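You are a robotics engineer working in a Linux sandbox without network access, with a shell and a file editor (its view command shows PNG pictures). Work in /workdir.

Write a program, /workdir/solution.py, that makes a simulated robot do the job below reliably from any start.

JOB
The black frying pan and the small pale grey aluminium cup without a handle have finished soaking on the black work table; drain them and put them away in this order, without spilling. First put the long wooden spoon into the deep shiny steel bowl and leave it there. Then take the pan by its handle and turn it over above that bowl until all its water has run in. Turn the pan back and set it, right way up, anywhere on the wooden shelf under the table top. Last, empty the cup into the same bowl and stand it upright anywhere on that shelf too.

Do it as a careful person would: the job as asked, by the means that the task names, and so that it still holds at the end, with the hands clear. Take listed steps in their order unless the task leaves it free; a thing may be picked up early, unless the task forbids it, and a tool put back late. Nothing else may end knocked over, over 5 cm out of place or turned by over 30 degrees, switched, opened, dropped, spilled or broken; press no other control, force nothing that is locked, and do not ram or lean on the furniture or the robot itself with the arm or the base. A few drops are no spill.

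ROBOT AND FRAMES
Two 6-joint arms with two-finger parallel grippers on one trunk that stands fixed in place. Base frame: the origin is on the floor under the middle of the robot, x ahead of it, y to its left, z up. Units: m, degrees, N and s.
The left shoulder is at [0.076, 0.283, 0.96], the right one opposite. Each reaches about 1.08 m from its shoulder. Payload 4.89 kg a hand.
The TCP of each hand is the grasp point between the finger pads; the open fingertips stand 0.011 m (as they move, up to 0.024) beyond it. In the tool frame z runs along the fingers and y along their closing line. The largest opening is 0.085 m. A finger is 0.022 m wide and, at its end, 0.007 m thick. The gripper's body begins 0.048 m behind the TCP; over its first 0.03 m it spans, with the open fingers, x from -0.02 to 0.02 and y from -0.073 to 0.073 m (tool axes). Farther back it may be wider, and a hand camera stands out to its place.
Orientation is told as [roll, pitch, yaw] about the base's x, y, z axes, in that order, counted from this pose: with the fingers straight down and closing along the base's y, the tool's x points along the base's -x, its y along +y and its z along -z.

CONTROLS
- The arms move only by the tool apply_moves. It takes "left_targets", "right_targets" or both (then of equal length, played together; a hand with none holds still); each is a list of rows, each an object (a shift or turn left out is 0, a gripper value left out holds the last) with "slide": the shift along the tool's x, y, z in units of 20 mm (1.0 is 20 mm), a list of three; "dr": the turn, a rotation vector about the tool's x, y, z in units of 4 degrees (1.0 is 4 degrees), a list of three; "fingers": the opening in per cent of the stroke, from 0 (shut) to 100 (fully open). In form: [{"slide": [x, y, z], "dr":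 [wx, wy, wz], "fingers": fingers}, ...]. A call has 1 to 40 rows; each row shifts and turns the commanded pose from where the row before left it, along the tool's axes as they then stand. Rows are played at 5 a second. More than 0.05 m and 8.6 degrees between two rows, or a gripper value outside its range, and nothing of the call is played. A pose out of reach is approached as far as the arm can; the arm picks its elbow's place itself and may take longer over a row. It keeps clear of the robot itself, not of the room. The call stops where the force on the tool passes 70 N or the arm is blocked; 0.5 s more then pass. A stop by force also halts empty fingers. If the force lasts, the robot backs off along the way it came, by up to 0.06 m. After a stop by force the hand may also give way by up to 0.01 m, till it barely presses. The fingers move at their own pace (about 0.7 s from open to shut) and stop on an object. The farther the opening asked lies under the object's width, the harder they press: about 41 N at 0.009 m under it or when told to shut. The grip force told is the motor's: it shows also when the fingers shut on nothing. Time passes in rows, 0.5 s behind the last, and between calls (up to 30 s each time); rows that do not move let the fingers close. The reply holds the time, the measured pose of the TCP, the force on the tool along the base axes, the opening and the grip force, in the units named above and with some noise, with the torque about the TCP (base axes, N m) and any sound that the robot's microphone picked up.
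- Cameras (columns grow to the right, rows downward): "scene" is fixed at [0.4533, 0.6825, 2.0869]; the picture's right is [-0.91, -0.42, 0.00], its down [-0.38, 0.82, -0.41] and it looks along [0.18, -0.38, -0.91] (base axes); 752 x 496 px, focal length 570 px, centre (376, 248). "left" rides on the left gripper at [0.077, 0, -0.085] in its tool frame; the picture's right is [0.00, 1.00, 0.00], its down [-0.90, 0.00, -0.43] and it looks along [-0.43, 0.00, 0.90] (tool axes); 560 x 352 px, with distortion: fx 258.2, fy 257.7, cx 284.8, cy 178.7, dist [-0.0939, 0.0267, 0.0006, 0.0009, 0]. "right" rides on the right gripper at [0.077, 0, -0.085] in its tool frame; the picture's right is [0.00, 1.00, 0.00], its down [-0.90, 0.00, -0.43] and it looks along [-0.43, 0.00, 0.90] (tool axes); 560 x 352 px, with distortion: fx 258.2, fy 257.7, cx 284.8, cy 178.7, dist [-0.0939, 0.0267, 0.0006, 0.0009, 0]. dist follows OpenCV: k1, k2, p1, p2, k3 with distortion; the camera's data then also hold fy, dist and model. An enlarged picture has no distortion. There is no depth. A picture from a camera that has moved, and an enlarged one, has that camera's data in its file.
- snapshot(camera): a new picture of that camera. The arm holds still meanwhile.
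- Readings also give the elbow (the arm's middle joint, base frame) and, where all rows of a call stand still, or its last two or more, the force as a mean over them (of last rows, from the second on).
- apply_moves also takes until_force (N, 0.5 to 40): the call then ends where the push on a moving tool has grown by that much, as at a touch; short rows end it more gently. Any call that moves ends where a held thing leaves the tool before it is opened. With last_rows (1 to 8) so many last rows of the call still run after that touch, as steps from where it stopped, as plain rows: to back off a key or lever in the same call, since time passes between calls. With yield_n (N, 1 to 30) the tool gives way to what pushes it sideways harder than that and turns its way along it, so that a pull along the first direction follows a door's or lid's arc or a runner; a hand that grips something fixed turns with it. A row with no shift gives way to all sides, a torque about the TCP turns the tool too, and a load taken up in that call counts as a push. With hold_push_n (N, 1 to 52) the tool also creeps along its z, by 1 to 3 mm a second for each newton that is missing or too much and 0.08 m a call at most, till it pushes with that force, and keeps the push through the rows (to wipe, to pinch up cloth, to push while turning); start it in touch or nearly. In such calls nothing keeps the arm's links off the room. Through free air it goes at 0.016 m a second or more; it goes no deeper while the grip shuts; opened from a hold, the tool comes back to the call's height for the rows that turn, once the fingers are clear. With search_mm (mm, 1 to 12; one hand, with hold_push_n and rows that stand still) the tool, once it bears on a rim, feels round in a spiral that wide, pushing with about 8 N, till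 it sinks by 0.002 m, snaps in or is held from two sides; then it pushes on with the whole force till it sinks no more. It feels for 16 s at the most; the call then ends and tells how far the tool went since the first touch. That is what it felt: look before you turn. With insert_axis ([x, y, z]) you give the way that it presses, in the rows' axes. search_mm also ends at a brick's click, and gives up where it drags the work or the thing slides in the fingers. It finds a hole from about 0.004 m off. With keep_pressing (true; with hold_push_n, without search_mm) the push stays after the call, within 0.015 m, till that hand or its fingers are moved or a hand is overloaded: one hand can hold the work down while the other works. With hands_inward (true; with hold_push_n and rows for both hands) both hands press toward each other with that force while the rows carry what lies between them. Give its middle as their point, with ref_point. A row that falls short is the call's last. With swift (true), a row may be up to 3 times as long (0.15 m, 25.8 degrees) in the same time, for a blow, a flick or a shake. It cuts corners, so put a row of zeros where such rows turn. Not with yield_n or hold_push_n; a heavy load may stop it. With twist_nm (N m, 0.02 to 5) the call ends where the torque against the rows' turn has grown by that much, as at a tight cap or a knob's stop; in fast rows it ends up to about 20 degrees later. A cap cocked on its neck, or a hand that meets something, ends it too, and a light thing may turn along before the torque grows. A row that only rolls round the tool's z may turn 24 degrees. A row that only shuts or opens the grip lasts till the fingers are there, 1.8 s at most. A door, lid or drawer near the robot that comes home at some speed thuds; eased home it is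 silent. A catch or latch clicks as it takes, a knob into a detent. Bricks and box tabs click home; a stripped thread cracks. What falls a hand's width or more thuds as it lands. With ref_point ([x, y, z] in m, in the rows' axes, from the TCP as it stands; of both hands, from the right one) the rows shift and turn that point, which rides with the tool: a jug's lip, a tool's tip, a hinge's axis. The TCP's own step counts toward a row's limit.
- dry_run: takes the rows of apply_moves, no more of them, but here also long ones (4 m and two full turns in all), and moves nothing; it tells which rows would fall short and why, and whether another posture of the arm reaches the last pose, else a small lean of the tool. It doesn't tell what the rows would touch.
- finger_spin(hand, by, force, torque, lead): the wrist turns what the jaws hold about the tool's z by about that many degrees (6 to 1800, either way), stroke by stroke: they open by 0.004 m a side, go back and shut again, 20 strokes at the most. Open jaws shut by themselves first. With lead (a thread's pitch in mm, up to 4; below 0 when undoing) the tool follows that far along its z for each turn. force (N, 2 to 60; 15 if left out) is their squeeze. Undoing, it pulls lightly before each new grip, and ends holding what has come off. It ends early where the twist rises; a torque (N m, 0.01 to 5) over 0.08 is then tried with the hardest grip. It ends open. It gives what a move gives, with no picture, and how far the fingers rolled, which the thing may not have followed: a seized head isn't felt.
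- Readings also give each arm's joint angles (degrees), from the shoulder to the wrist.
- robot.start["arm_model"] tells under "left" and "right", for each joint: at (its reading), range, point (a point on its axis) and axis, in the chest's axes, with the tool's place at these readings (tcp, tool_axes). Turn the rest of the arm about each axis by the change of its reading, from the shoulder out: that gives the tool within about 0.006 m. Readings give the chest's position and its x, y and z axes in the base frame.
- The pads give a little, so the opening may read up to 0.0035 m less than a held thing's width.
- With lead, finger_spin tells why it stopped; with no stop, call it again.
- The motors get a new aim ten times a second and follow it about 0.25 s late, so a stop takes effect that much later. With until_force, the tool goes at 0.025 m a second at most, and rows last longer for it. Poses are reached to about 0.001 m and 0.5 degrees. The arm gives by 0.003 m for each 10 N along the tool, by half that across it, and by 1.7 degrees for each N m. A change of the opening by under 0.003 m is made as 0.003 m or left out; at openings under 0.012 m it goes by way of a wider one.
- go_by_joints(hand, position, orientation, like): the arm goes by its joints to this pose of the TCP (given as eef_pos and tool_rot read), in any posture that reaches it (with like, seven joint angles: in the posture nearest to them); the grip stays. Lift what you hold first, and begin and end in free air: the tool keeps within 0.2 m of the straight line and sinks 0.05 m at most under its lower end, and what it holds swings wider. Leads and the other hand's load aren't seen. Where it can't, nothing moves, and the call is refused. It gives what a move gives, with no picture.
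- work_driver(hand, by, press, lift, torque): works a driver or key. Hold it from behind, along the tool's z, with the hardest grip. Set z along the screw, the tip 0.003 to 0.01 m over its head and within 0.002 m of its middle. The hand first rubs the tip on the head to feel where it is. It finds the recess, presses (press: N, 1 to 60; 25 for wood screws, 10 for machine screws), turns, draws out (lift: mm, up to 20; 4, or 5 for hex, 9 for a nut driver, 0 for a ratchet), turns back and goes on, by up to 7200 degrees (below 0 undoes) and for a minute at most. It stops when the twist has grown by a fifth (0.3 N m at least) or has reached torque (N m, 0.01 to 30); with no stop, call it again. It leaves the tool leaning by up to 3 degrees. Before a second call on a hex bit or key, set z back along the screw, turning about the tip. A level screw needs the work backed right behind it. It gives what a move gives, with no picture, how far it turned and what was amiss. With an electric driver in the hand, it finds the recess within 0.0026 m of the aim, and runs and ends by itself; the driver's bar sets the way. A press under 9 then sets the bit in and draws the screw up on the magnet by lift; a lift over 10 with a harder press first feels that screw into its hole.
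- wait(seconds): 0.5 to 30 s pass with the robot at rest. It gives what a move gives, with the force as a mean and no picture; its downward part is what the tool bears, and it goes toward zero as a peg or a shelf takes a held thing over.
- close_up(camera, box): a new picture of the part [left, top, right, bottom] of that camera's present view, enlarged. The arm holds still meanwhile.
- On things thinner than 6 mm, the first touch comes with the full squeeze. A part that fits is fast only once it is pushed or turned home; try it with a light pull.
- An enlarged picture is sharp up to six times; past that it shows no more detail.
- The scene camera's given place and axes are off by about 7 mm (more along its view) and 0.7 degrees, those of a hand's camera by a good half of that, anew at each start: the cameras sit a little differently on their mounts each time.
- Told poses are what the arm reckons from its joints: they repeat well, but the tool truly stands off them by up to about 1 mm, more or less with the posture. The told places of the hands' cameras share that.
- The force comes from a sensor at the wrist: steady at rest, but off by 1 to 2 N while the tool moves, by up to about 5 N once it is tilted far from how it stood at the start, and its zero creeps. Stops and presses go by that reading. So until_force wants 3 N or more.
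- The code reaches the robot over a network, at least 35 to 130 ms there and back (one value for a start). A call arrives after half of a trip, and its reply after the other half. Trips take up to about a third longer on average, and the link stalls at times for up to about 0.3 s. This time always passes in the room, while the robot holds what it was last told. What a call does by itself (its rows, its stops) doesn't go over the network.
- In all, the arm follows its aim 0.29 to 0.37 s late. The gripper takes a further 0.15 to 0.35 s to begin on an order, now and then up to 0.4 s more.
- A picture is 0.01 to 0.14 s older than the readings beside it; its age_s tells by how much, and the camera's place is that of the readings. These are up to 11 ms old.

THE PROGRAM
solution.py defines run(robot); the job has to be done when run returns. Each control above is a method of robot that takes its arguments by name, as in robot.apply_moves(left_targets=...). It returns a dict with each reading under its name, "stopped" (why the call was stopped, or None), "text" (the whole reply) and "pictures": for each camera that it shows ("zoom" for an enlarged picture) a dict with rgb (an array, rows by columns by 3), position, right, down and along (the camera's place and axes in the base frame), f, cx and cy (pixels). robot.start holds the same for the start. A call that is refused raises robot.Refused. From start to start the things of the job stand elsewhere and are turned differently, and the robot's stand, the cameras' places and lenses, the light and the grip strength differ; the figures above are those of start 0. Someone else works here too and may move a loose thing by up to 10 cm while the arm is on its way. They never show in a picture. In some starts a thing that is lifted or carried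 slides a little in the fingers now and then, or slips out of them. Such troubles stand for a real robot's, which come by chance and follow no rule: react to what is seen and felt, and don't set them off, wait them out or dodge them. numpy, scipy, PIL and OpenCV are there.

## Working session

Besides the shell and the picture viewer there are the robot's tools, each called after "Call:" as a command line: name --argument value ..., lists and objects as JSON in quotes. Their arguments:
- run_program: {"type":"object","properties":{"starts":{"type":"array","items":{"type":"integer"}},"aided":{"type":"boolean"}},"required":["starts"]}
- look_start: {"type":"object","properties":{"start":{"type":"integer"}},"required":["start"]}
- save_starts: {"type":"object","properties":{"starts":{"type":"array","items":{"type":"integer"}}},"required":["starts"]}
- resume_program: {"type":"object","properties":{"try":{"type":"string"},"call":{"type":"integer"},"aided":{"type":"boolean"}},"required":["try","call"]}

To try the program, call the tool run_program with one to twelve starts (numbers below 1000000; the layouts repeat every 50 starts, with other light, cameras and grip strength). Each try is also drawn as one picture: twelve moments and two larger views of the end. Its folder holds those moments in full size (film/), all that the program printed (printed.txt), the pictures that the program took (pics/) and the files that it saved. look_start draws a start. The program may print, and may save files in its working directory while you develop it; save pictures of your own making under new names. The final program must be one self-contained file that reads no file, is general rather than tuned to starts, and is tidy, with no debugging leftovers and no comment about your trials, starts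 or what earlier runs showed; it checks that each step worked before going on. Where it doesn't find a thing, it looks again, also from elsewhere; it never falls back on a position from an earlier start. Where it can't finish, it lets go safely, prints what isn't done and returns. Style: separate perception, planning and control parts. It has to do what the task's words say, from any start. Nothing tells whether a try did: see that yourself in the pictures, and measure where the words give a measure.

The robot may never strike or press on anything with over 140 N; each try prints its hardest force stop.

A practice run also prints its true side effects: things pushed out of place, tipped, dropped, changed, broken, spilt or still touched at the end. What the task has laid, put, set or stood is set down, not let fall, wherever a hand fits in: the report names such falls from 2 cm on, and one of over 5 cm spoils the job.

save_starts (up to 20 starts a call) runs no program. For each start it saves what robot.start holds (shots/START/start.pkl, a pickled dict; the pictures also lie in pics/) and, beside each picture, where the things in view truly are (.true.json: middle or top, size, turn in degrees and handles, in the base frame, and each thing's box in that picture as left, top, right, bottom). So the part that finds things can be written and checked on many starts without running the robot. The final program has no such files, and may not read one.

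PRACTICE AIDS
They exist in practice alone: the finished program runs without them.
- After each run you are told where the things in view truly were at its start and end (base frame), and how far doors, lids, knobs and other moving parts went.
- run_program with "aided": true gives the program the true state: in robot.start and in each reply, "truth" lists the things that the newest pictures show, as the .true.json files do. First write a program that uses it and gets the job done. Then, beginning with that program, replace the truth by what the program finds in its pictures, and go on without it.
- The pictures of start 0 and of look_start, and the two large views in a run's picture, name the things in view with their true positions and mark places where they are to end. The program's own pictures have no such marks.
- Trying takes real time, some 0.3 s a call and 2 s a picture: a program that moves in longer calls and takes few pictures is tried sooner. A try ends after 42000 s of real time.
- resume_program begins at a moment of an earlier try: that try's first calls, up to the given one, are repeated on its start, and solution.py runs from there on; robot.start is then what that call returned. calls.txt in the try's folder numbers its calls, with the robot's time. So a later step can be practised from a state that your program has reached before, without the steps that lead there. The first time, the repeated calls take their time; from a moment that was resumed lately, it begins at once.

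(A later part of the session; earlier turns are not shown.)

Call:
run_program --starts '[101,152,204,255,308,359,412,469,525,586,634,677]'

```text
start 101: the program ran to its end; ended at 311 s after 109 calls; force stops 0; side effects: spilled 20 ml or g; something was spilt; picture: runs/048_start101/film.png
truly, at the start (base frame, m): wooden spoon middle [0.731, 0.5, 0.984], turned -90.0 degrees; deep steel bowl middle [0.708, 0.163, 0.978], turned -46.0 degrees; frying pan middle [0.818, 0.5, 0.971], turned 0.0 degrees; aluminium cup middle [0.748, -0.147, 0.968], turned -124.0 degrees
truly, at the end (base frame, m): wooden spoon middle [0.747, 0.225, 1.035], turned -120.0 degrees; deep steel bowl middle [0.708, 0.163, 0.978], turned -47.0 degrees; frying pan middle [0.778, 0.206, 0.468], turned -134.0 degrees; work table shelf top [1.0, 0.59, 0.425], turned -90.0 degrees; aluminium cup middle [0.787, 0.483, 0.465], turned -127.0 degrees; walnut middle [0.945, 0.777, 0.445], turned 147.0 degrees; walnut middle [0.976, 0.782, 0.445], turned 81.0 degrees; walnut middle [0.999, 0.763, 0.445], turned 63.0 degrees; red basket middle [0.97, 0.83, 0.46], turned -90.0 degrees; walnut middle [1.013, 0.805, 0.445], turned 45.0 degrees; walnut middle [1.034, 0.785, 0.445], turned -135.0 degrees
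truly, parts that move: cherry stoner plunger slides from 0 (shut) to 22 (open) mm: -0 at the start, -0 to -0 on the way, -0 at the end; press lever turns from 0 (shut) to 62 (open) degrees: 0 at the start, 0 to 0 on the way, 0 at the end; nutcracker lever turns from 0 (shut) to 80 (open) degrees: 0 at the start, 0 to 0 on the way, 0 at the end
Done: the spoon is in the bowl, and the pan and the cup stand drained on the shelf.
real 8490 sim 311

start 152: the program ran to its end; ended at 368 s after 141 calls; force stops 0; side effects: none; picture: runs/048_start152/film.png
truly, at the start (base frame, m): wooden spoon middle [0.731, 0.5, 0.984], turned -90.0 degrees; deep steel bowl middle [0.788, 0.199, 0.978], turned 88.0 degrees; frying pan middle [0.818, 0.5, 0.971], turned 0.0 degrees; aluminium cup middle [0.727, -0.016, 0.968], turned -63.0 degrees
truly, at the end (base frame, m): wooden spoon middle [0.835, 0.259, 1.033], turned -129.0 degrees; deep steel bowl middle [0.789, 0.201, 0.978], turned 91.0 degrees; frying pan middle [0.761, 0.229, 0.468], turned -129.0 degrees; work table shelf top [1.0, 0.59, 0.425], turned -90.0 degrees; aluminium cup middle [0.789, 0.496, 0.465], turned -82.0 degrees
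truly, parts that move: cherry stoner plunger slides from 0 (shut) to 22 (open) mm: -0 at the start, -0 to -0 on the way, -0 at the end; press lever turns from 0 (shut) to 62 (open) degrees: 0 at the start, 0 to 0 on the way, 0 at the end; nutcracker lever turns from 0 (shut) to 80 (open) degrees: 0 at the start, 0 to 0 on the way, 0 at the end
Done: the spoon is in the bowl, and the pan and the cup stand drained on the shelf.
real 5854 sim 368

start 204: the program ran to its end; ended at 321 s after 110 calls; force stops 0; side effects: none; picture: runs/048_start204/film.png
truly, at the start (base frame, m): wooden spoon middle [0.731, 0.5, 0.984], turned -90.0 degrees; deep steel bowl middle [0.819, 0.223, 0.978], turned 163.0 degrees; frying pan middle [0.818, 0.5, 0.971], turned 0.0 degrees; aluminium cup middle [0.677, -0.109, 0.968], turned -96.0 degrees
truly, at the end (base frame, m): wooden spoon middle [0.867, 0.277, 1.035], turned -130.0 degrees; deep steel bowl middle [0.819, 0.223, 0.978], turned 164.0 degrees; frying pan middle [0.776, 0.206, 0.468], turned -139.0 degrees; work table shelf top [1.0, 0.59, 0.425], turned -90.0 degrees; aluminium cup middle [0.784, 0.468, 0.465], turned -101.0 degrees; walnut middle [0.945, 0.778, 0.445], turned 147.0 degrees; walnut middle [0.976, 0.783, 0.445], turned 81.0 degrees; walnut middle [0.999, 0.763, 0.445], turned 63.0 degrees; red basket middle [0.97, 0.83, 0.46], turned -90.0 degrees
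truly, parts that move: cherry stoner plunger slides from 0 (shut) to 22 (open) mm: -0 at the start, -0 to -0 on the way, -0 at the end; press lever turns from 0 (shut) to 62 (open) degrees: 0 at the start, 0 to 0 on the way, 0 at the end; nutcracker lever turns from 0 (shut) to 80 (open) degrees: 0 at the start, 0 to 0 on the way, 0 at the end
Done: the spoon is in the bowl, and the pan and the cup stand drained on the shelf.
real 4819 sim 321

start 255: the program ran to its end; ended at 311 s after 110 calls; force stops 0; side effects: none; picture: runs/048_start255/film.png
truly, at the start (base frame, m): wooden spoon middle [0.731, 0.6, 0.984], turned -90.0 degrees; deep steel bowl middle [0.718, 0.218, 0.978], turned 104.0 degrees; frying pan middle [0.818, 0.6, 0.971], turned 0.0 degrees; aluminium cup middle [0.615, 0.044, 0.968], turned -175.0 degrees
truly, at the end (base frame, m): wooden spoon middle [0.758, 0.282, 1.031], turned -122.0 degrees; deep steel bowl middle [0.718, 0.218, 0.978], turned 103.0 degrees; frying pan middle [0.733, 0.336, 0.468], turned -144.0 degrees; work table shelf top [1.0, 0.69, 0.425], turned -90.0 degrees; aluminium cup middle [0.783, 0.797, 0.465], turned -176.0 degrees; walnut middle [0.904, 0.887, 0.445], turned 97.0 degrees; walnut middle [0.907, 0.929, 0.445], turned 172.0 degrees; walnut middle [0.929, 0.904, 0.445], turned 177.0 degrees; walnut middle [0.905, 0.968, 0.445], turned -91.0 degrees; walnut middle [0.945, 0.878, 0.445], turned 147.0 degrees; walnut middle [0.925, 0.95, 0.462], turned -130.0 degrees; walnut middle [0.947, 0.933, 0.445], turned -46.0 degrees; walnut middle [0.927, 0.989, 0.459], turned 38.0 degrees; walnut middle [0.91, 1.011, 0.445], turned 63.0 degrees; walnut middle [0.967, 0.909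, 0.459], turned 164.0 degrees; walnut middle [0.976, 0.883, 0.445], turned 81.0 degrees
truly, parts that move: cherry stoner plunger slides from 0 (shut) to 22 (open) mm: -0 at the start, -0 to -0 on the way, -0 at the end; press lever turns from 0 (shut) to 62 (open) degrees: 0 at the start, 0 to 0 on the way, 0 at the end; nutcracker lever turns from 0 (shut) to 80 (open) degrees: 0 at the start, 0 to 0 on the way, 0 at the end
Done: the spoon is in the bowl, and the pan and the cup stand drained on the shelf.
real 4817 sim 311

start 308: the program ran to its end; ended at 321 s after 109 calls; force stops 0; side effects: none; picture: runs/048_start308/film.png
truly, at the start (base frame, m): wooden spoon middle [0.731, 0.5, 0.984], turned -90.0 degrees; deep steel bowl middle [0.644, 0.202, 0.978], turned 170.0 degrees; frying pan middle [0.818, 0.5, 0.971], turned 0.0 degrees; aluminium cup middle [0.68, -0.151, 0.968], turned 76.0 degrees
truly, at the end (base frame, m): wooden spoon middle [0.69, 0.258, 1.034], turned -130.0 degrees; deep steel bowl middle [0.644, 0.202, 0.978], turned 170.0 degrees; frying pan middle [0.776, 0.203, 0.468], turned -137.0 degrees; work table shelf top [1.0, 0.59, 0.425], turned -90.0 degrees; aluminium cup middle [0.784, 0.461, 0.465], turned 72.0 degrees; walnut middle [0.945, 0.777, 0.445], turned 147.0 degrees; walnut middle [0.976, 0.782, 0.445], turned 81.0 degrees; walnut middle [0.999, 0.763, 0.445], turned 63.0 degrees; red basket middle [0.97, 0.83, 0.46], turned -90.0 degrees
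truly, parts that move: cherry stoner plunger slides from 0 (shut) to 22 (open) mm: -0 at the start, -0 to -0 on the way, -0 at the end; nutcracker lever turns from 0 (shut) to 80 (open) degrees: 0 at the start, 0 to 0 on the way, 0 at the end
Done: the spoon is in the bowl, and the pan and the cup stand drained on the shelf.
real 5073 sim 321

start 359: the program ran to its end; ended at 337 s after 121 calls; force stops 0; side effects: none; picture: runs/048_start359/film.png
truly, at the start (base frame, m): wooden spoon middle [0.731, 0.5, 0.984], turned -90.0 degrees; deep steel bowl middle [0.685, 0.232, 0.978], turned -78.0 degrees; frying pan middle [0.818, 0.5, 0.971], turned 0.0 degrees; aluminium cup middle [0.759, -0.012, 0.968], turned 107.0 degrees
truly, at the end (base frame, m): wooden spoon middle [0.724, 0.297, 1.031], turned -121.0 degrees; deep steel bowl middle [0.686, 0.233, 0.978], turned -75.0 degrees; frying pan middle [0.773, 0.203, 0.468], turned -135.0 degrees; work table shelf top [1.0, 0.59, 0.425], turned -90.0 degrees; aluminium cup middle [0.784, 0.464, 0.465], turned 93.0 degrees; walnut middle [0.945, 0.777, 0.445], turned 147.0 degrees; walnut middle [0.976, 0.782, 0.445], turned 81.0 degrees; walnut middle [0.999, 0.763, 0.445], turned 63.0 degrees; red basket middle [0.97, 0.83, 0.46], turned -90.0 degrees
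truly, parts that move: cherry stoner plunger slides from 0 (shut) to 22 (open) mm: -0 at the start, -0 to -0 on the way, -0 at the end; nutcracker lever turns from 0 (shut) to 80 (open) degrees: 0 at the start, 0 to 0 on the way, 0 at the end
Done: the spoon is in the bowl, and the pan and the cup stand drained on the shelf.
real 4915 sim 337

start 412: the program ran to its end; ended at 315 s after 112 calls; force stops 0; side effects: none; picture: runs/048_start412/film.png
truly, at the start (base frame, m): wooden spoon middle [0.731, 0.5, 0.984], turned -90.0 degrees; deep steel bowl middle [0.749, 0.22, 0.978], turned -166.0 degrees; frying pan middle [0.818, 0.5, 0.971], turned 0.0 degrees; aluminium cup middle [0.749, -0.188, 0.968], turned 61.0 degrees
truly, at the end (base frame, m): wooden spoon middle [0.818, 0.26, 1.031], turned -142.0 degrees; deep steel bowl middle [0.759, 0.214, 0.978], turned 173.0 degrees; frying pan middle [0.784, 0.219, 0.468], turned -134.0 degrees; work table shelf top [1.0, 0.59, 0.425], turned -90.0 degrees; aluminium cup middle [0.777, 0.481, 0.465], turned 50.0 degrees; walnut middle [0.945, 0.777, 0.445], turned 147.0 degrees; walnut middle [0.976, 0.782, 0.445], turned 81.0 degrees; walnut middle [0.999, 0.763, 0.445], turned 63.0 degrees; red basket middle [0.97, 0.83, 0.46], turned -90.0 degrees; walnut middle [1.013, 0.805, 0.445], turned 45.0 degrees; walnut middle [1.034, 0.785, 0.445], turned -135.0 degrees
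truly, parts that move: cherry stoner plunger slides from 0 (shut) to 22 (open) mm: -0 at the start, -0 to -0 on the way, -0 at the end; press lever turns from 0 (shut) to 62 (open) degrees: 0 at the start, 0 to 0 on the way, 0 at the end; nutcracker lever turns from 0 (shut) to 80 (open) degrees: 0 at the start, 0 to 0 on the way, 0 at the end
Done: the spoon is in the bowl, and the pan and the cup stand drained on the shelf.
real 1698 sim 315

start 469: the program ran to its end; ended at 301 s after 107 calls; force stops 0; side effects: wooden spoon was dropped, not set down; wooden spoon was let fall 5 cm into its place; picture: runs/048_start469/film.png
truly, at the start (base frame, m): wooden spoon middle [0.731, 0.5, 0.984], turned -90.0 degrees; deep steel bowl middle [0.709, 0.23, 0.978], turned -5.0 degrees; frying pan middle [0.818, 0.5, 0.971], turned 0.0 degrees; aluminium cup middle [0.64, 0.055, 0.968], turned -110.0 degrees
truly, at the end (base frame, m): wooden spoon middle [0.765, 0.274, 1.031], turned -141.0 degrees; deep steel bowl middle [0.708, 0.227, 0.978], turned -5.0 degrees; frying pan middle [0.778, 0.206, 0.468], turned -137.0 degrees; work table shelf top [1.0, 0.59, 0.425], turned -90.0 degrees; aluminium cup middle [0.783, 0.463, 0.465], turned -114.0 degrees; walnut middle [0.945, 0.777, 0.445], turned 147.0 degrees; walnut middle [0.976, 0.782, 0.445], turned 81.0 degrees; walnut middle [0.999, 0.763, 0.445], turned 63.0 degrees; red basket middle [0.97, 0.83, 0.46], turned -90.0 degrees
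truly, parts that move: cherry stoner plunger slides from 0 (shut) to 22 (open) mm: -0 at the start, -0 to -0 on the way, -0 at the end; nutcracker lever turns from 0 (shut) to 80 (open) degrees: 0 at the start, 0 to 0 on the way, 0 at the end
Trouble: stopped in row 11 (left hand): the held thing left the tool; the commanded pose is now the measured one
Done: the spoon is in the bowl, and the pan and the cup stand drained on the shelf.
real 4853 sim 301

start 525: the program ran to its end; ended at 309 s after 110 calls; force stops 0; side effects: none; picture: runs/048_start525/film.png
truly, at the start (base frame, m): wooden spoon middle [0.731, 0.5, 0.984], turned -90.0 degrees; deep steel bowl middle [0.647, 0.222, 0.978], turned 72.0 degrees; frying pan middle [0.818, 0.5, 0.971], turned 0.0 degrees; aluminium cup middle [0.609, -0.139, 0.968], turned 0.0 degrees
truly, at the end (base frame, m): wooden spoon middle [0.693, 0.277, 1.035], turned -131.0 degrees; deep steel bowl middle [0.647, 0.221, 0.978], turned 72.0 degrees; frying pan middle [0.778, 0.221, 0.468], turned -138.0 degrees; work table shelf top [1.0, 0.59, 0.425], turned -90.0 degrees; aluminium cup middle [0.771, 0.479, 0.465], turned 7.0 degrees; walnut middle [0.904, 0.786, 0.445], turned 97.0 degrees; walnut middle [0.945, 0.777, 0.445], turned 147.0 degrees; walnut middle [0.976, 0.782, 0.445], turned 81.0 degrees; walnut middle [0.999, 0.763, 0.445], turned 63.0 degrees; walnut middle [0.967, 0.809, 0.459], turned 164.0 degrees; red basket middle [0.97, 0.83, 0.46], turned -90.0 degrees; walnut middle [1.013, 0.805, 0.445], turned 45.0 degrees
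truly, parts that move: cherry stoner plunger slides from 0 (shut) to 22 (open) mm: -0 at the start, -0 to -0 on the way, -0 at the end; nutcracker lever turns from 0 (shut) to 80 (open) degrees: 0 at the start, 0 to 0 on the way, 0 at the end
Done: the spoon is in the bowl, and the pan and the cup stand drained on the shelf.
real 4883 sim 309

start 586: the program ran to its end; ended at 349 s after 125 calls; force stops 0; side effects: none; picture: runs/048_start586/film.png
truly, at the start (base frame, m): wooden spoon middle [0.731, 0.5, 0.984], turned -90.0 degrees; deep steel bowl middle [0.643, 0.215, 0.978], turned -96.0 degrees; frying pan middle [0.818, 0.5, 0.971], turned 0.0 degrees; aluminium cup middle [0.809, 0.157, 0.968], turned -164.0 degrees
truly, at the end (base frame, m): wooden spoon middle [0.691, 0.274, 1.033], turned -130.0 degrees; deep steel bowl middle [0.644, 0.217, 0.978], turned -93.0 degrees; frying pan middle [0.768, 0.225, 0.468], turned -128.0 degrees; work table shelf top [1.0, 0.59, 0.425], turned -90.0 degrees; aluminium cup middle [0.788, 0.511, 0.465], turned -172.0 degrees; walnut middle [0.904, 0.786, 0.445], turned 97.0 degrees; walnut middle [0.945, 0.777, 0.445], turned 147.0 degrees; walnut middle [0.93, 0.804, 0.445], turned 177.0 degrees; walnut middle [0.976, 0.782, 0.445], turned 81.0 degrees; walnut middle [0.999, 0.763, 0.445], turned 63.0 degrees; walnut middle [0.967, 0.809, 0.459], turned 164.0 degrees; red basket middle [0.97, 0.83, 0.46], turned -90.0 degrees; walnut middle [1.013, 0.805, 0.445], turned 45.0 degrees; walnut middle [1.034, 0.785, 0.445], turned -135.0 degrees
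truly, parts that move: cherry stoner plunger slides from 0 (shut) to 22 (open) mm: -0 at the start, -0 to -0 on the way, -0 at the end; nutcracker lever turns from 0 (shut) to 80 (open) degrees: 0 at the start, 0 to 0 on the way, 0 at the end; press lever turns from 0 (shut) to 62 (open) degrees: 0 at the start, 0 to 0 on the way, 0 at the end
Done: the spoon is in the bowl, and the pan and the cup stand drained on the shelf.
real 5768 sim 349

start 634: the program ran to its end; ended at 318 s after 112 calls; force stops 0; side effects: none; picture: runs/048_start634/film.png
truly, at the start (base frame, m): wooden spoon middle [0.731, 0.5, 0.984], turned -90.0 degrees; deep steel bowl middle [0.788, 0.23, 0.978], turned 78.0 degrees; frying pan middle [0.818, 0.5, 0.971], turned 0.0 degrees; work table shelf top [1.0, 0.59, 0.425], turned -90.0 degrees; aluminium cup middle [0.733, -0.125, 0.968], turned -66.0 degrees
truly, at the end (base frame, m): wooden spoon middle [0.825, 0.291, 1.035], turned -119.0 degrees; deep steel bowl middle [0.788, 0.23, 0.978], turned 78.0 degrees; frying pan middle [0.778, 0.203, 0.468], turned -137.0 degrees; work table shelf top [1.0, 0.59, 0.425], turned -90.0 degrees; aluminium cup middle [0.782, 0.457, 0.465], turned -83.0 degrees; walnut middle [0.904, 0.786, 0.445], turned 97.0 degrees; walnut middle [0.945, 0.777, 0.445], turned 147.0 degrees; walnut middle [0.93, 0.804, 0.445], turned 177.0 degrees; walnut middle [0.908, 0.829, 0.445], turned 172.0 degrees; walnut middle [0.976, 0.782, 0.445], turned 81.0 degrees; walnut middle [0.999, 0.763, 0.445], turned 63.0 degrees; walnut middle [0.967, 0.809, 0.459], turned 164.0 degrees; walnut middle [0.925, 0.85, 0.462], turned -130.0 degrees; walnut middle [0.905, 0.867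, 0.445], turned -91.0 degrees; red basket middle [0.97, 0.83, 0.46], turned -90.0 degrees
truly, parts that move: cherry stoner plunger slides from 0 (shut) to 22 (open) mm: -0 at the start, -0 to -0 on the way, -0 at the end; press lever turns from 0 (shut) to 62 (open) degrees: 0 at the start, 0 to 0 on the way, 0 at the end; nutcracker lever turns from 0 (shut) to 80 (open) degrees: 0 at the start, 0 to 0 on the way, 0 at the end
Done: the spoon is in the bowl, and the pan and the cup stand drained on the shelf.
real 5129 sim 318

start 677: the program ran to its end; ended at 302 s after 107 calls; force stops 0; side effects: spilled 16 ml or g; something was spilt; picture: runs/048_start677/film.png
truly, at the start (base frame, m): wooden spoon middle [0.731, 0.5, 0.984], turned -90.0 degrees; deep steel bowl middle [0.727, 0.243, 0.978], turned -87.0 degrees; frying pan middle [0.818, 0.5, 0.971], turned 0.0 degrees; aluminium cup middle [0.754, -0.02, 0.968], turned 15.0 degrees
truly, at the end (base frame, m): wooden spoon middle [0.765, 0.306, 1.034], turned -124.0 degrees; deep steel bowl middle [0.727, 0.244, 0.978], turned -87.0 degrees; frying pan middle [0.782, 0.217, 0.468], turned -134.0 degrees; work table shelf top [1.0, 0.59, 0.425], turned -90.0 degrees; aluminium cup middle [0.782, 0.488, 0.465], turned 6.0 degrees; walnut middle [0.945, 0.777, 0.445], turned 147.0 degrees; walnut middle [0.976, 0.782, 0.445], turned 81.0 degrees; walnut middle [0.999, 0.763, 0.445], turned 63.0 degrees; red basket middle [0.97, 0.83, 0.46], turned -90.0 degrees; walnut middle [1.013, 0.805, 0.445], turned 45.0 degrees; walnut middle [1.034, 0.785, 0.445], turned -135.0 degrees
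truly, parts that move: cherry stoner plunger slides from 0 (shut) to 22 (open) mm: -0 at the start, -0 to -0 on the way, -0 at the end; press lever turns from 0 (shut) to 62 (open) degrees: 0 at the start, 0 to 0 on the way, 0 at the end; nutcracker lever turns from 0 (shut) to 80 (open) degrees: 0 at the start, 0 to 0 on the way, 0 at the end
Done: the spoon is in the bowl, and the pan and the cup stand drained on the shelf.
real 8504 sim 302
```

```bash
cd /workdir; for k in 101 677; do echo "== $k"; grep -v "cpu shelf\|pan_pour\|choose_pan\|find_vessel\|fit_spoon" runs/048_start$k/full.txt | cut -c1-170 | sed -n 3,22p; done
```

```text
== 101
   t=12 #7 survey_shelf done
   t=31 #17 take l F[0.8, 0.5, 1.2] o10.8 g37
   t=33 #18 carry l F[0.7, 0.8, 0.3] o10.8 g37
   t=41 #21 carry l F[-1.3, 0.4, 0.4] o10.8 g37
  #22 apply t=43.6 real=8/3.0 | l F[-0.8, 0.2, 1.1] T[-0.08, -0.1, -0.06] o10.8 stopped in row 12 (left hand): the force on the tool changed by as muc
   t=48 #27 put_spoon_into_bowl done
   t=76 #38 take l F[0.2, 0.3, 0.6] o24.4 g37
  #39 apply t=84.9 real=269/9.4 | l F[-1.8, -0.4, 0.6] T[0.01, -0.32, 0.41] o24.4 
   t=94 #40 carry l F[0.2, 1.2, 0.4] o24.4 g36
   t=100 #46 turn_pan done
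   t=129 #55 take r F[-0.2, -0.3, -1.0] o21.2 g36 | l F[-3.8, 3.5, 3.3] o19.6 g36
   t=133 #56 carry r F[-0.2, 0.4, 5.9] o21.2 g37 | l F[-2.3, 3.5, -13.8] o19.6 g37
   t=136 #57 carry r F[-0.6, -0.1, 3.8] o21.2 g37 | l F[-2.7, 3.8, -12.5] o19.6 g37
   t=136 #57 lift_pan done
   t=150 #60 carry r F[-0.4, 1.3, 4.6] o21.2 g37 | l F[-2.3, 2.1, -12.4] o19.6 g36
   t=155 #62 carry r F[-0.4, 3.0, 4.7] o21.2 g37 | l F[-2.0, 0.9, -11.3] o19.6 g37
   t=155 #64 within_reach 57 235 298 132
   t=178 #68 wait r F[-1.8, 0.2, 6.6] o21.2 g37 | l F[8.0, -3.6, -14.3] o19.6 g37
  #69 apply t=184.7 real=105/6.8 | l F[-3.4, -2.8, -7.0] T[-0.19, 0.44, -0.29] o19.2 
   t=191 #70 carry r F[2.2, 3.1, 2.7] o21.2 g37 | l F[-4.6, 0.3, -8.7] o19.2 g37
== 677
   t=12 #7 survey_shelf done
   t=32 #17 take l F[0.3, 3.0, -0.1] o10.8 g41
   t=35 #18 carry l F[0.5, 3.2, -0.5] o10.8 g42
   t=42 #21 carry l F[0.5, -1.7, -0.6] o10.8 g42
  #22 apply t=44.7 real=8/3.0 | l F[0.4, -1.9, 0.3] T[0.17, 0.07, 0.07] o10.8 stopped in row 12 (left hand): the force on the tool changed by as muc
   t=49 #27 put_spoon_into_bowl done
   t=76 #38 take l F[0.5, 0.6, 0.8] o24.5 g42
  #39 apply t=84.6 real=168/8.7 | l F[-0.5, 0.6, -0.5] T[-0.27, 0.06, 0.37] o24.5 
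   t=93 #40 carry l F[-1.3, 2.6, 0.1] o24.5 g42
   t=99 #46 turn_pan done
   t=128 #55 take r F[-2.0, -2.0, 2.7] o21.2 g42 | l F[-1.6, 2.2, -0.4] o19.4 g41
   t=133 #56 carry r F[-1.1, -2.0, 5.3] o21.2 g42 | l F[-0.1, 3.0, -14.0] o19.4 g42
   t=136 #57 carry r F[-0.8, -1.5, 7.2] o21.2 g42 | l F[-1.3, 2.3, -15.5] o19.4 g42
   t=136 #57 lift_pan done
   t=150 #60 carry r F[-4.1, -2.9, 5.8] o21.2 g42 | l F[1.4, 4.1, -14.1] o19.4 g42
   t=155 #62 carry r F[-1.4, -2.5, 7.4] o21.6 g42 | l F[-0.5, 2.9, -14.0] o19.4 g42
   t=155 #64 within_reach 57 245 298 132
   t=178 #68 wait r F[1.9, 4.3, 5.3] o21.2 g41 | l F[1.0, -9.2, -15.9] o19.1 g42
  #69 apply t=184.0 real=115/6.5 | l F[-3.8, -5.0, -11.8] T[-0.12, -0.34, 0.08] o19.1 
   t=190 #70 carry r F[0.8, 3.0, 4.9] o21.2 g42 | l F[-1.9, -2.0, -11.5] o19.1 g42
```

```bash
cd /workdir; sed -n 10,32p runs/048_start469/full.txt | cut -c1-200; for k in 152 204 255 308 359 412 469 525 586 634; do echo "$k: $(grep -m3 'apply t.*real' runs/048_start$k/full.txt | cut -c1-42 | tr '\n' ' ') $(grep -m1 'take l' runs/048_start$k/full.txt | grep -o 'g[0-9]*$\|g[0-9]* ')"; done
```

```text
   t=17 #11 fit_spoon fit0.14 NONE cpu0.2
   t=17 #11 fit_spoon fit0.67 [ 0.73   0.349  0.984 89.822 -0.02   0.   ] cpu0.5
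   t=17 #11 pan_pour 57 245 285 120
   cpu shelf_spot 2.4
   t=17 #11 choose_pan_grips 0
   t=17 #11 pan_pour 57 245 285 120
   t=25 #13 fit_spoon fit0.60 [ 0.731  0.353  0.989 89.741  1.704 -0.   ] cpu0.0
   t=25 #13 fit_spoon fit0.71 [ 0.729  0.351  0.988 89.535  1.704  0.   ] cpu0.1
   t=28 #15 fit_spoon fit0.55 [ 0.731  0.356  0.988 89.727  1.704  0.   ] cpu0.0
   t=28 #15 fit_spoon fit0.72 [ 0.73   0.351  0.988 89.549  1.704 -0.   ] cpu0.1
   t=33 #17 take l F[0.6, -0.2, 0.4] o10.7 g42
   t=36 #18 carry l F[0.9, -1.1, -0.2] o10.7 g43
   t=40 #20 find_vessel bowl ['hand'] d0.62 fit0.36 [0.712 0.228 1.029]  cpu0.1
  #21 apply t=42.8 real=8/3.2 | l F[0.5, -0.2, -0.9] T[0.09, 0.04, 0.04] o0.0 stopped in row 11 (left hand): the held thing left the tool; the comma
Trouble: stopped in row 11 (left hand): the held thing left the tool; the commanded pose is now the measured one
   t=47 #24 find_vessel bowl ['hand'] d0.62 fit0.35 [0.711 0.225 1.029]  cpu0.1
   t=49 #27 fit_spoon fit0.50 [  0.684   0.205   0.935  39.488 -39.488  -0.   ] cpu0.2
   t=49 #27 fit_spoon fit0.32 [   0.944    0.608    0.93  -120.468   -2.377    0.   ] cpu1.2
   t=49 #27 put_spoon_into_bowl done
   t=49 #28 find_vessel bowl ['hand'] d0.62 fit0.35 [0.711 0.225 1.029]  cpu0.1
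   t=54 #30 find_vessel pan ['hand'] d0.36 fit0.44 [0.728 0.5   0.976]  cpu0.1
   t=54 #31 find_vessel bowl ['hand'] d0.62 fit0.35 [0.711 0.225 1.029]  cpu0.1
   t=54 #32 find_vessel cup ['hand'] d0.51 fit0.50 [0.644 0.054 1.008]  cpu0.1
152:   #22 apply t=42.8 real=8/3.2 | l F[-0.3,    #100 apply t=266.8 real=86/3.0 | l F[0.1   #136 apply t=360.3 real=51/2.1 | l F[0.6  g20
204:   #22 apply t=45.7 real=8/3.1 | l F[3.1, 1   #66 apply t=173.3 real=108/9.0 | l F[1.3   #76 apply t=229.7 real=80/3.1 | l F[-0.3  g25
255:   #22 apply t=47.1 real=8/3.1 | l F[-1.3,    #66 apply t=171.0 real=150/9.0 | l F[-6.   #75 apply t=222.9 real=55/2.1 | l F[-2.7  g25
308:   #22 apply t=45.0 real=9/3.1 | l F[-0.7,    #65 apply t=170.4 real=145/9.2 | l F[-5.   #75 apply t=228.3 real=96/3.6 | l F[-4.6  g41
359:   #22 apply t=44.0 real=9/3.2 | l F[-0.3,    #77 apply t=192.4 real=170/9.2 | l F[0.5   #87 apply t=249.0 real=84/3.2 | l F[1.8,  g24
412:   #22 apply t=43.8 real=8/2.9 | l F[0.8, 1   #68 apply t=168.8 real=213/9.2 | l F[-1.   #78 apply t=225.4 real=12/3.3 | l F[-0.3  g42
469:   #21 apply t=42.8 real=8/3.2 | l F[0.5, -   #65 apply t=164.8 real=185/9.2 | l F[1.1   #75 apply t=219.1 real=98/3.6 | l F[7.1,  g42
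525:   #22 apply t=43.5 real=8/2.8 | l F[-1.7,    #67 apply t=165.5 real=165/9.0 | l F[-6.   #76 apply t=218.2 real=82/3.1 | l F[-5.8  g34
586:   #22 apply t=45.1 real=9/3.1 | l F[-1.5,    #65 apply t=165.6 real=157/9.0 | l F[-7.   #75 apply t=220.8 real=75/2.8 | l F[-4.7  g40
634:   #22 apply t=44.6 real=8/3.1 | l F[-0.4,    #66 apply t=169.0 real=246/9.2 | l F[-1.   #76 apply t=224.1 real=88/3.3 | l F[-1.3  g42
```

```bash
cd /workdir; ls; ls runs | tail -30; wc -l src/*.py; ls runs/048_start101 runs/048_start101/film
```

```text
__pycache__
build.sh
cam.py
dev
devlib.py
mk.sh
mont.py
pics
runs
shots
solution.py
src
start0
tab.py
v
043_start60
044_start60
045_start16
045_start5
045_start53
045_start71
045_start79
046_start16
046_start5
046_start53
046_start71
046_start79
047_start16
047_start32
047_start53
047_start60
047_start71
047_start79
048_start101
048_start152
048_start204
048_start255
048_start308
048_start359
048_start412
048_start469
048_start525
048_start586
048_start634
048_start677
  179 src/a_head.py
  372 src/b_perception.py
  214 src/c_model.py
  366 src/d_plan.py
  180 src/e_control.py
  462 src/f_job.py
 1773 total
runs/048_start101:
calls.txt
film
film.png
full.txt
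pics
printed.txt
solution.py

runs/048_start101/film:
00_0s.png
01_23s.png
02_44s.png
03_62s.png
04_85s.png
05_107s.png
06_128s.png
07_155s.png
08_185s.png
09_218s.png
10_268s.png
11_311s.png
```

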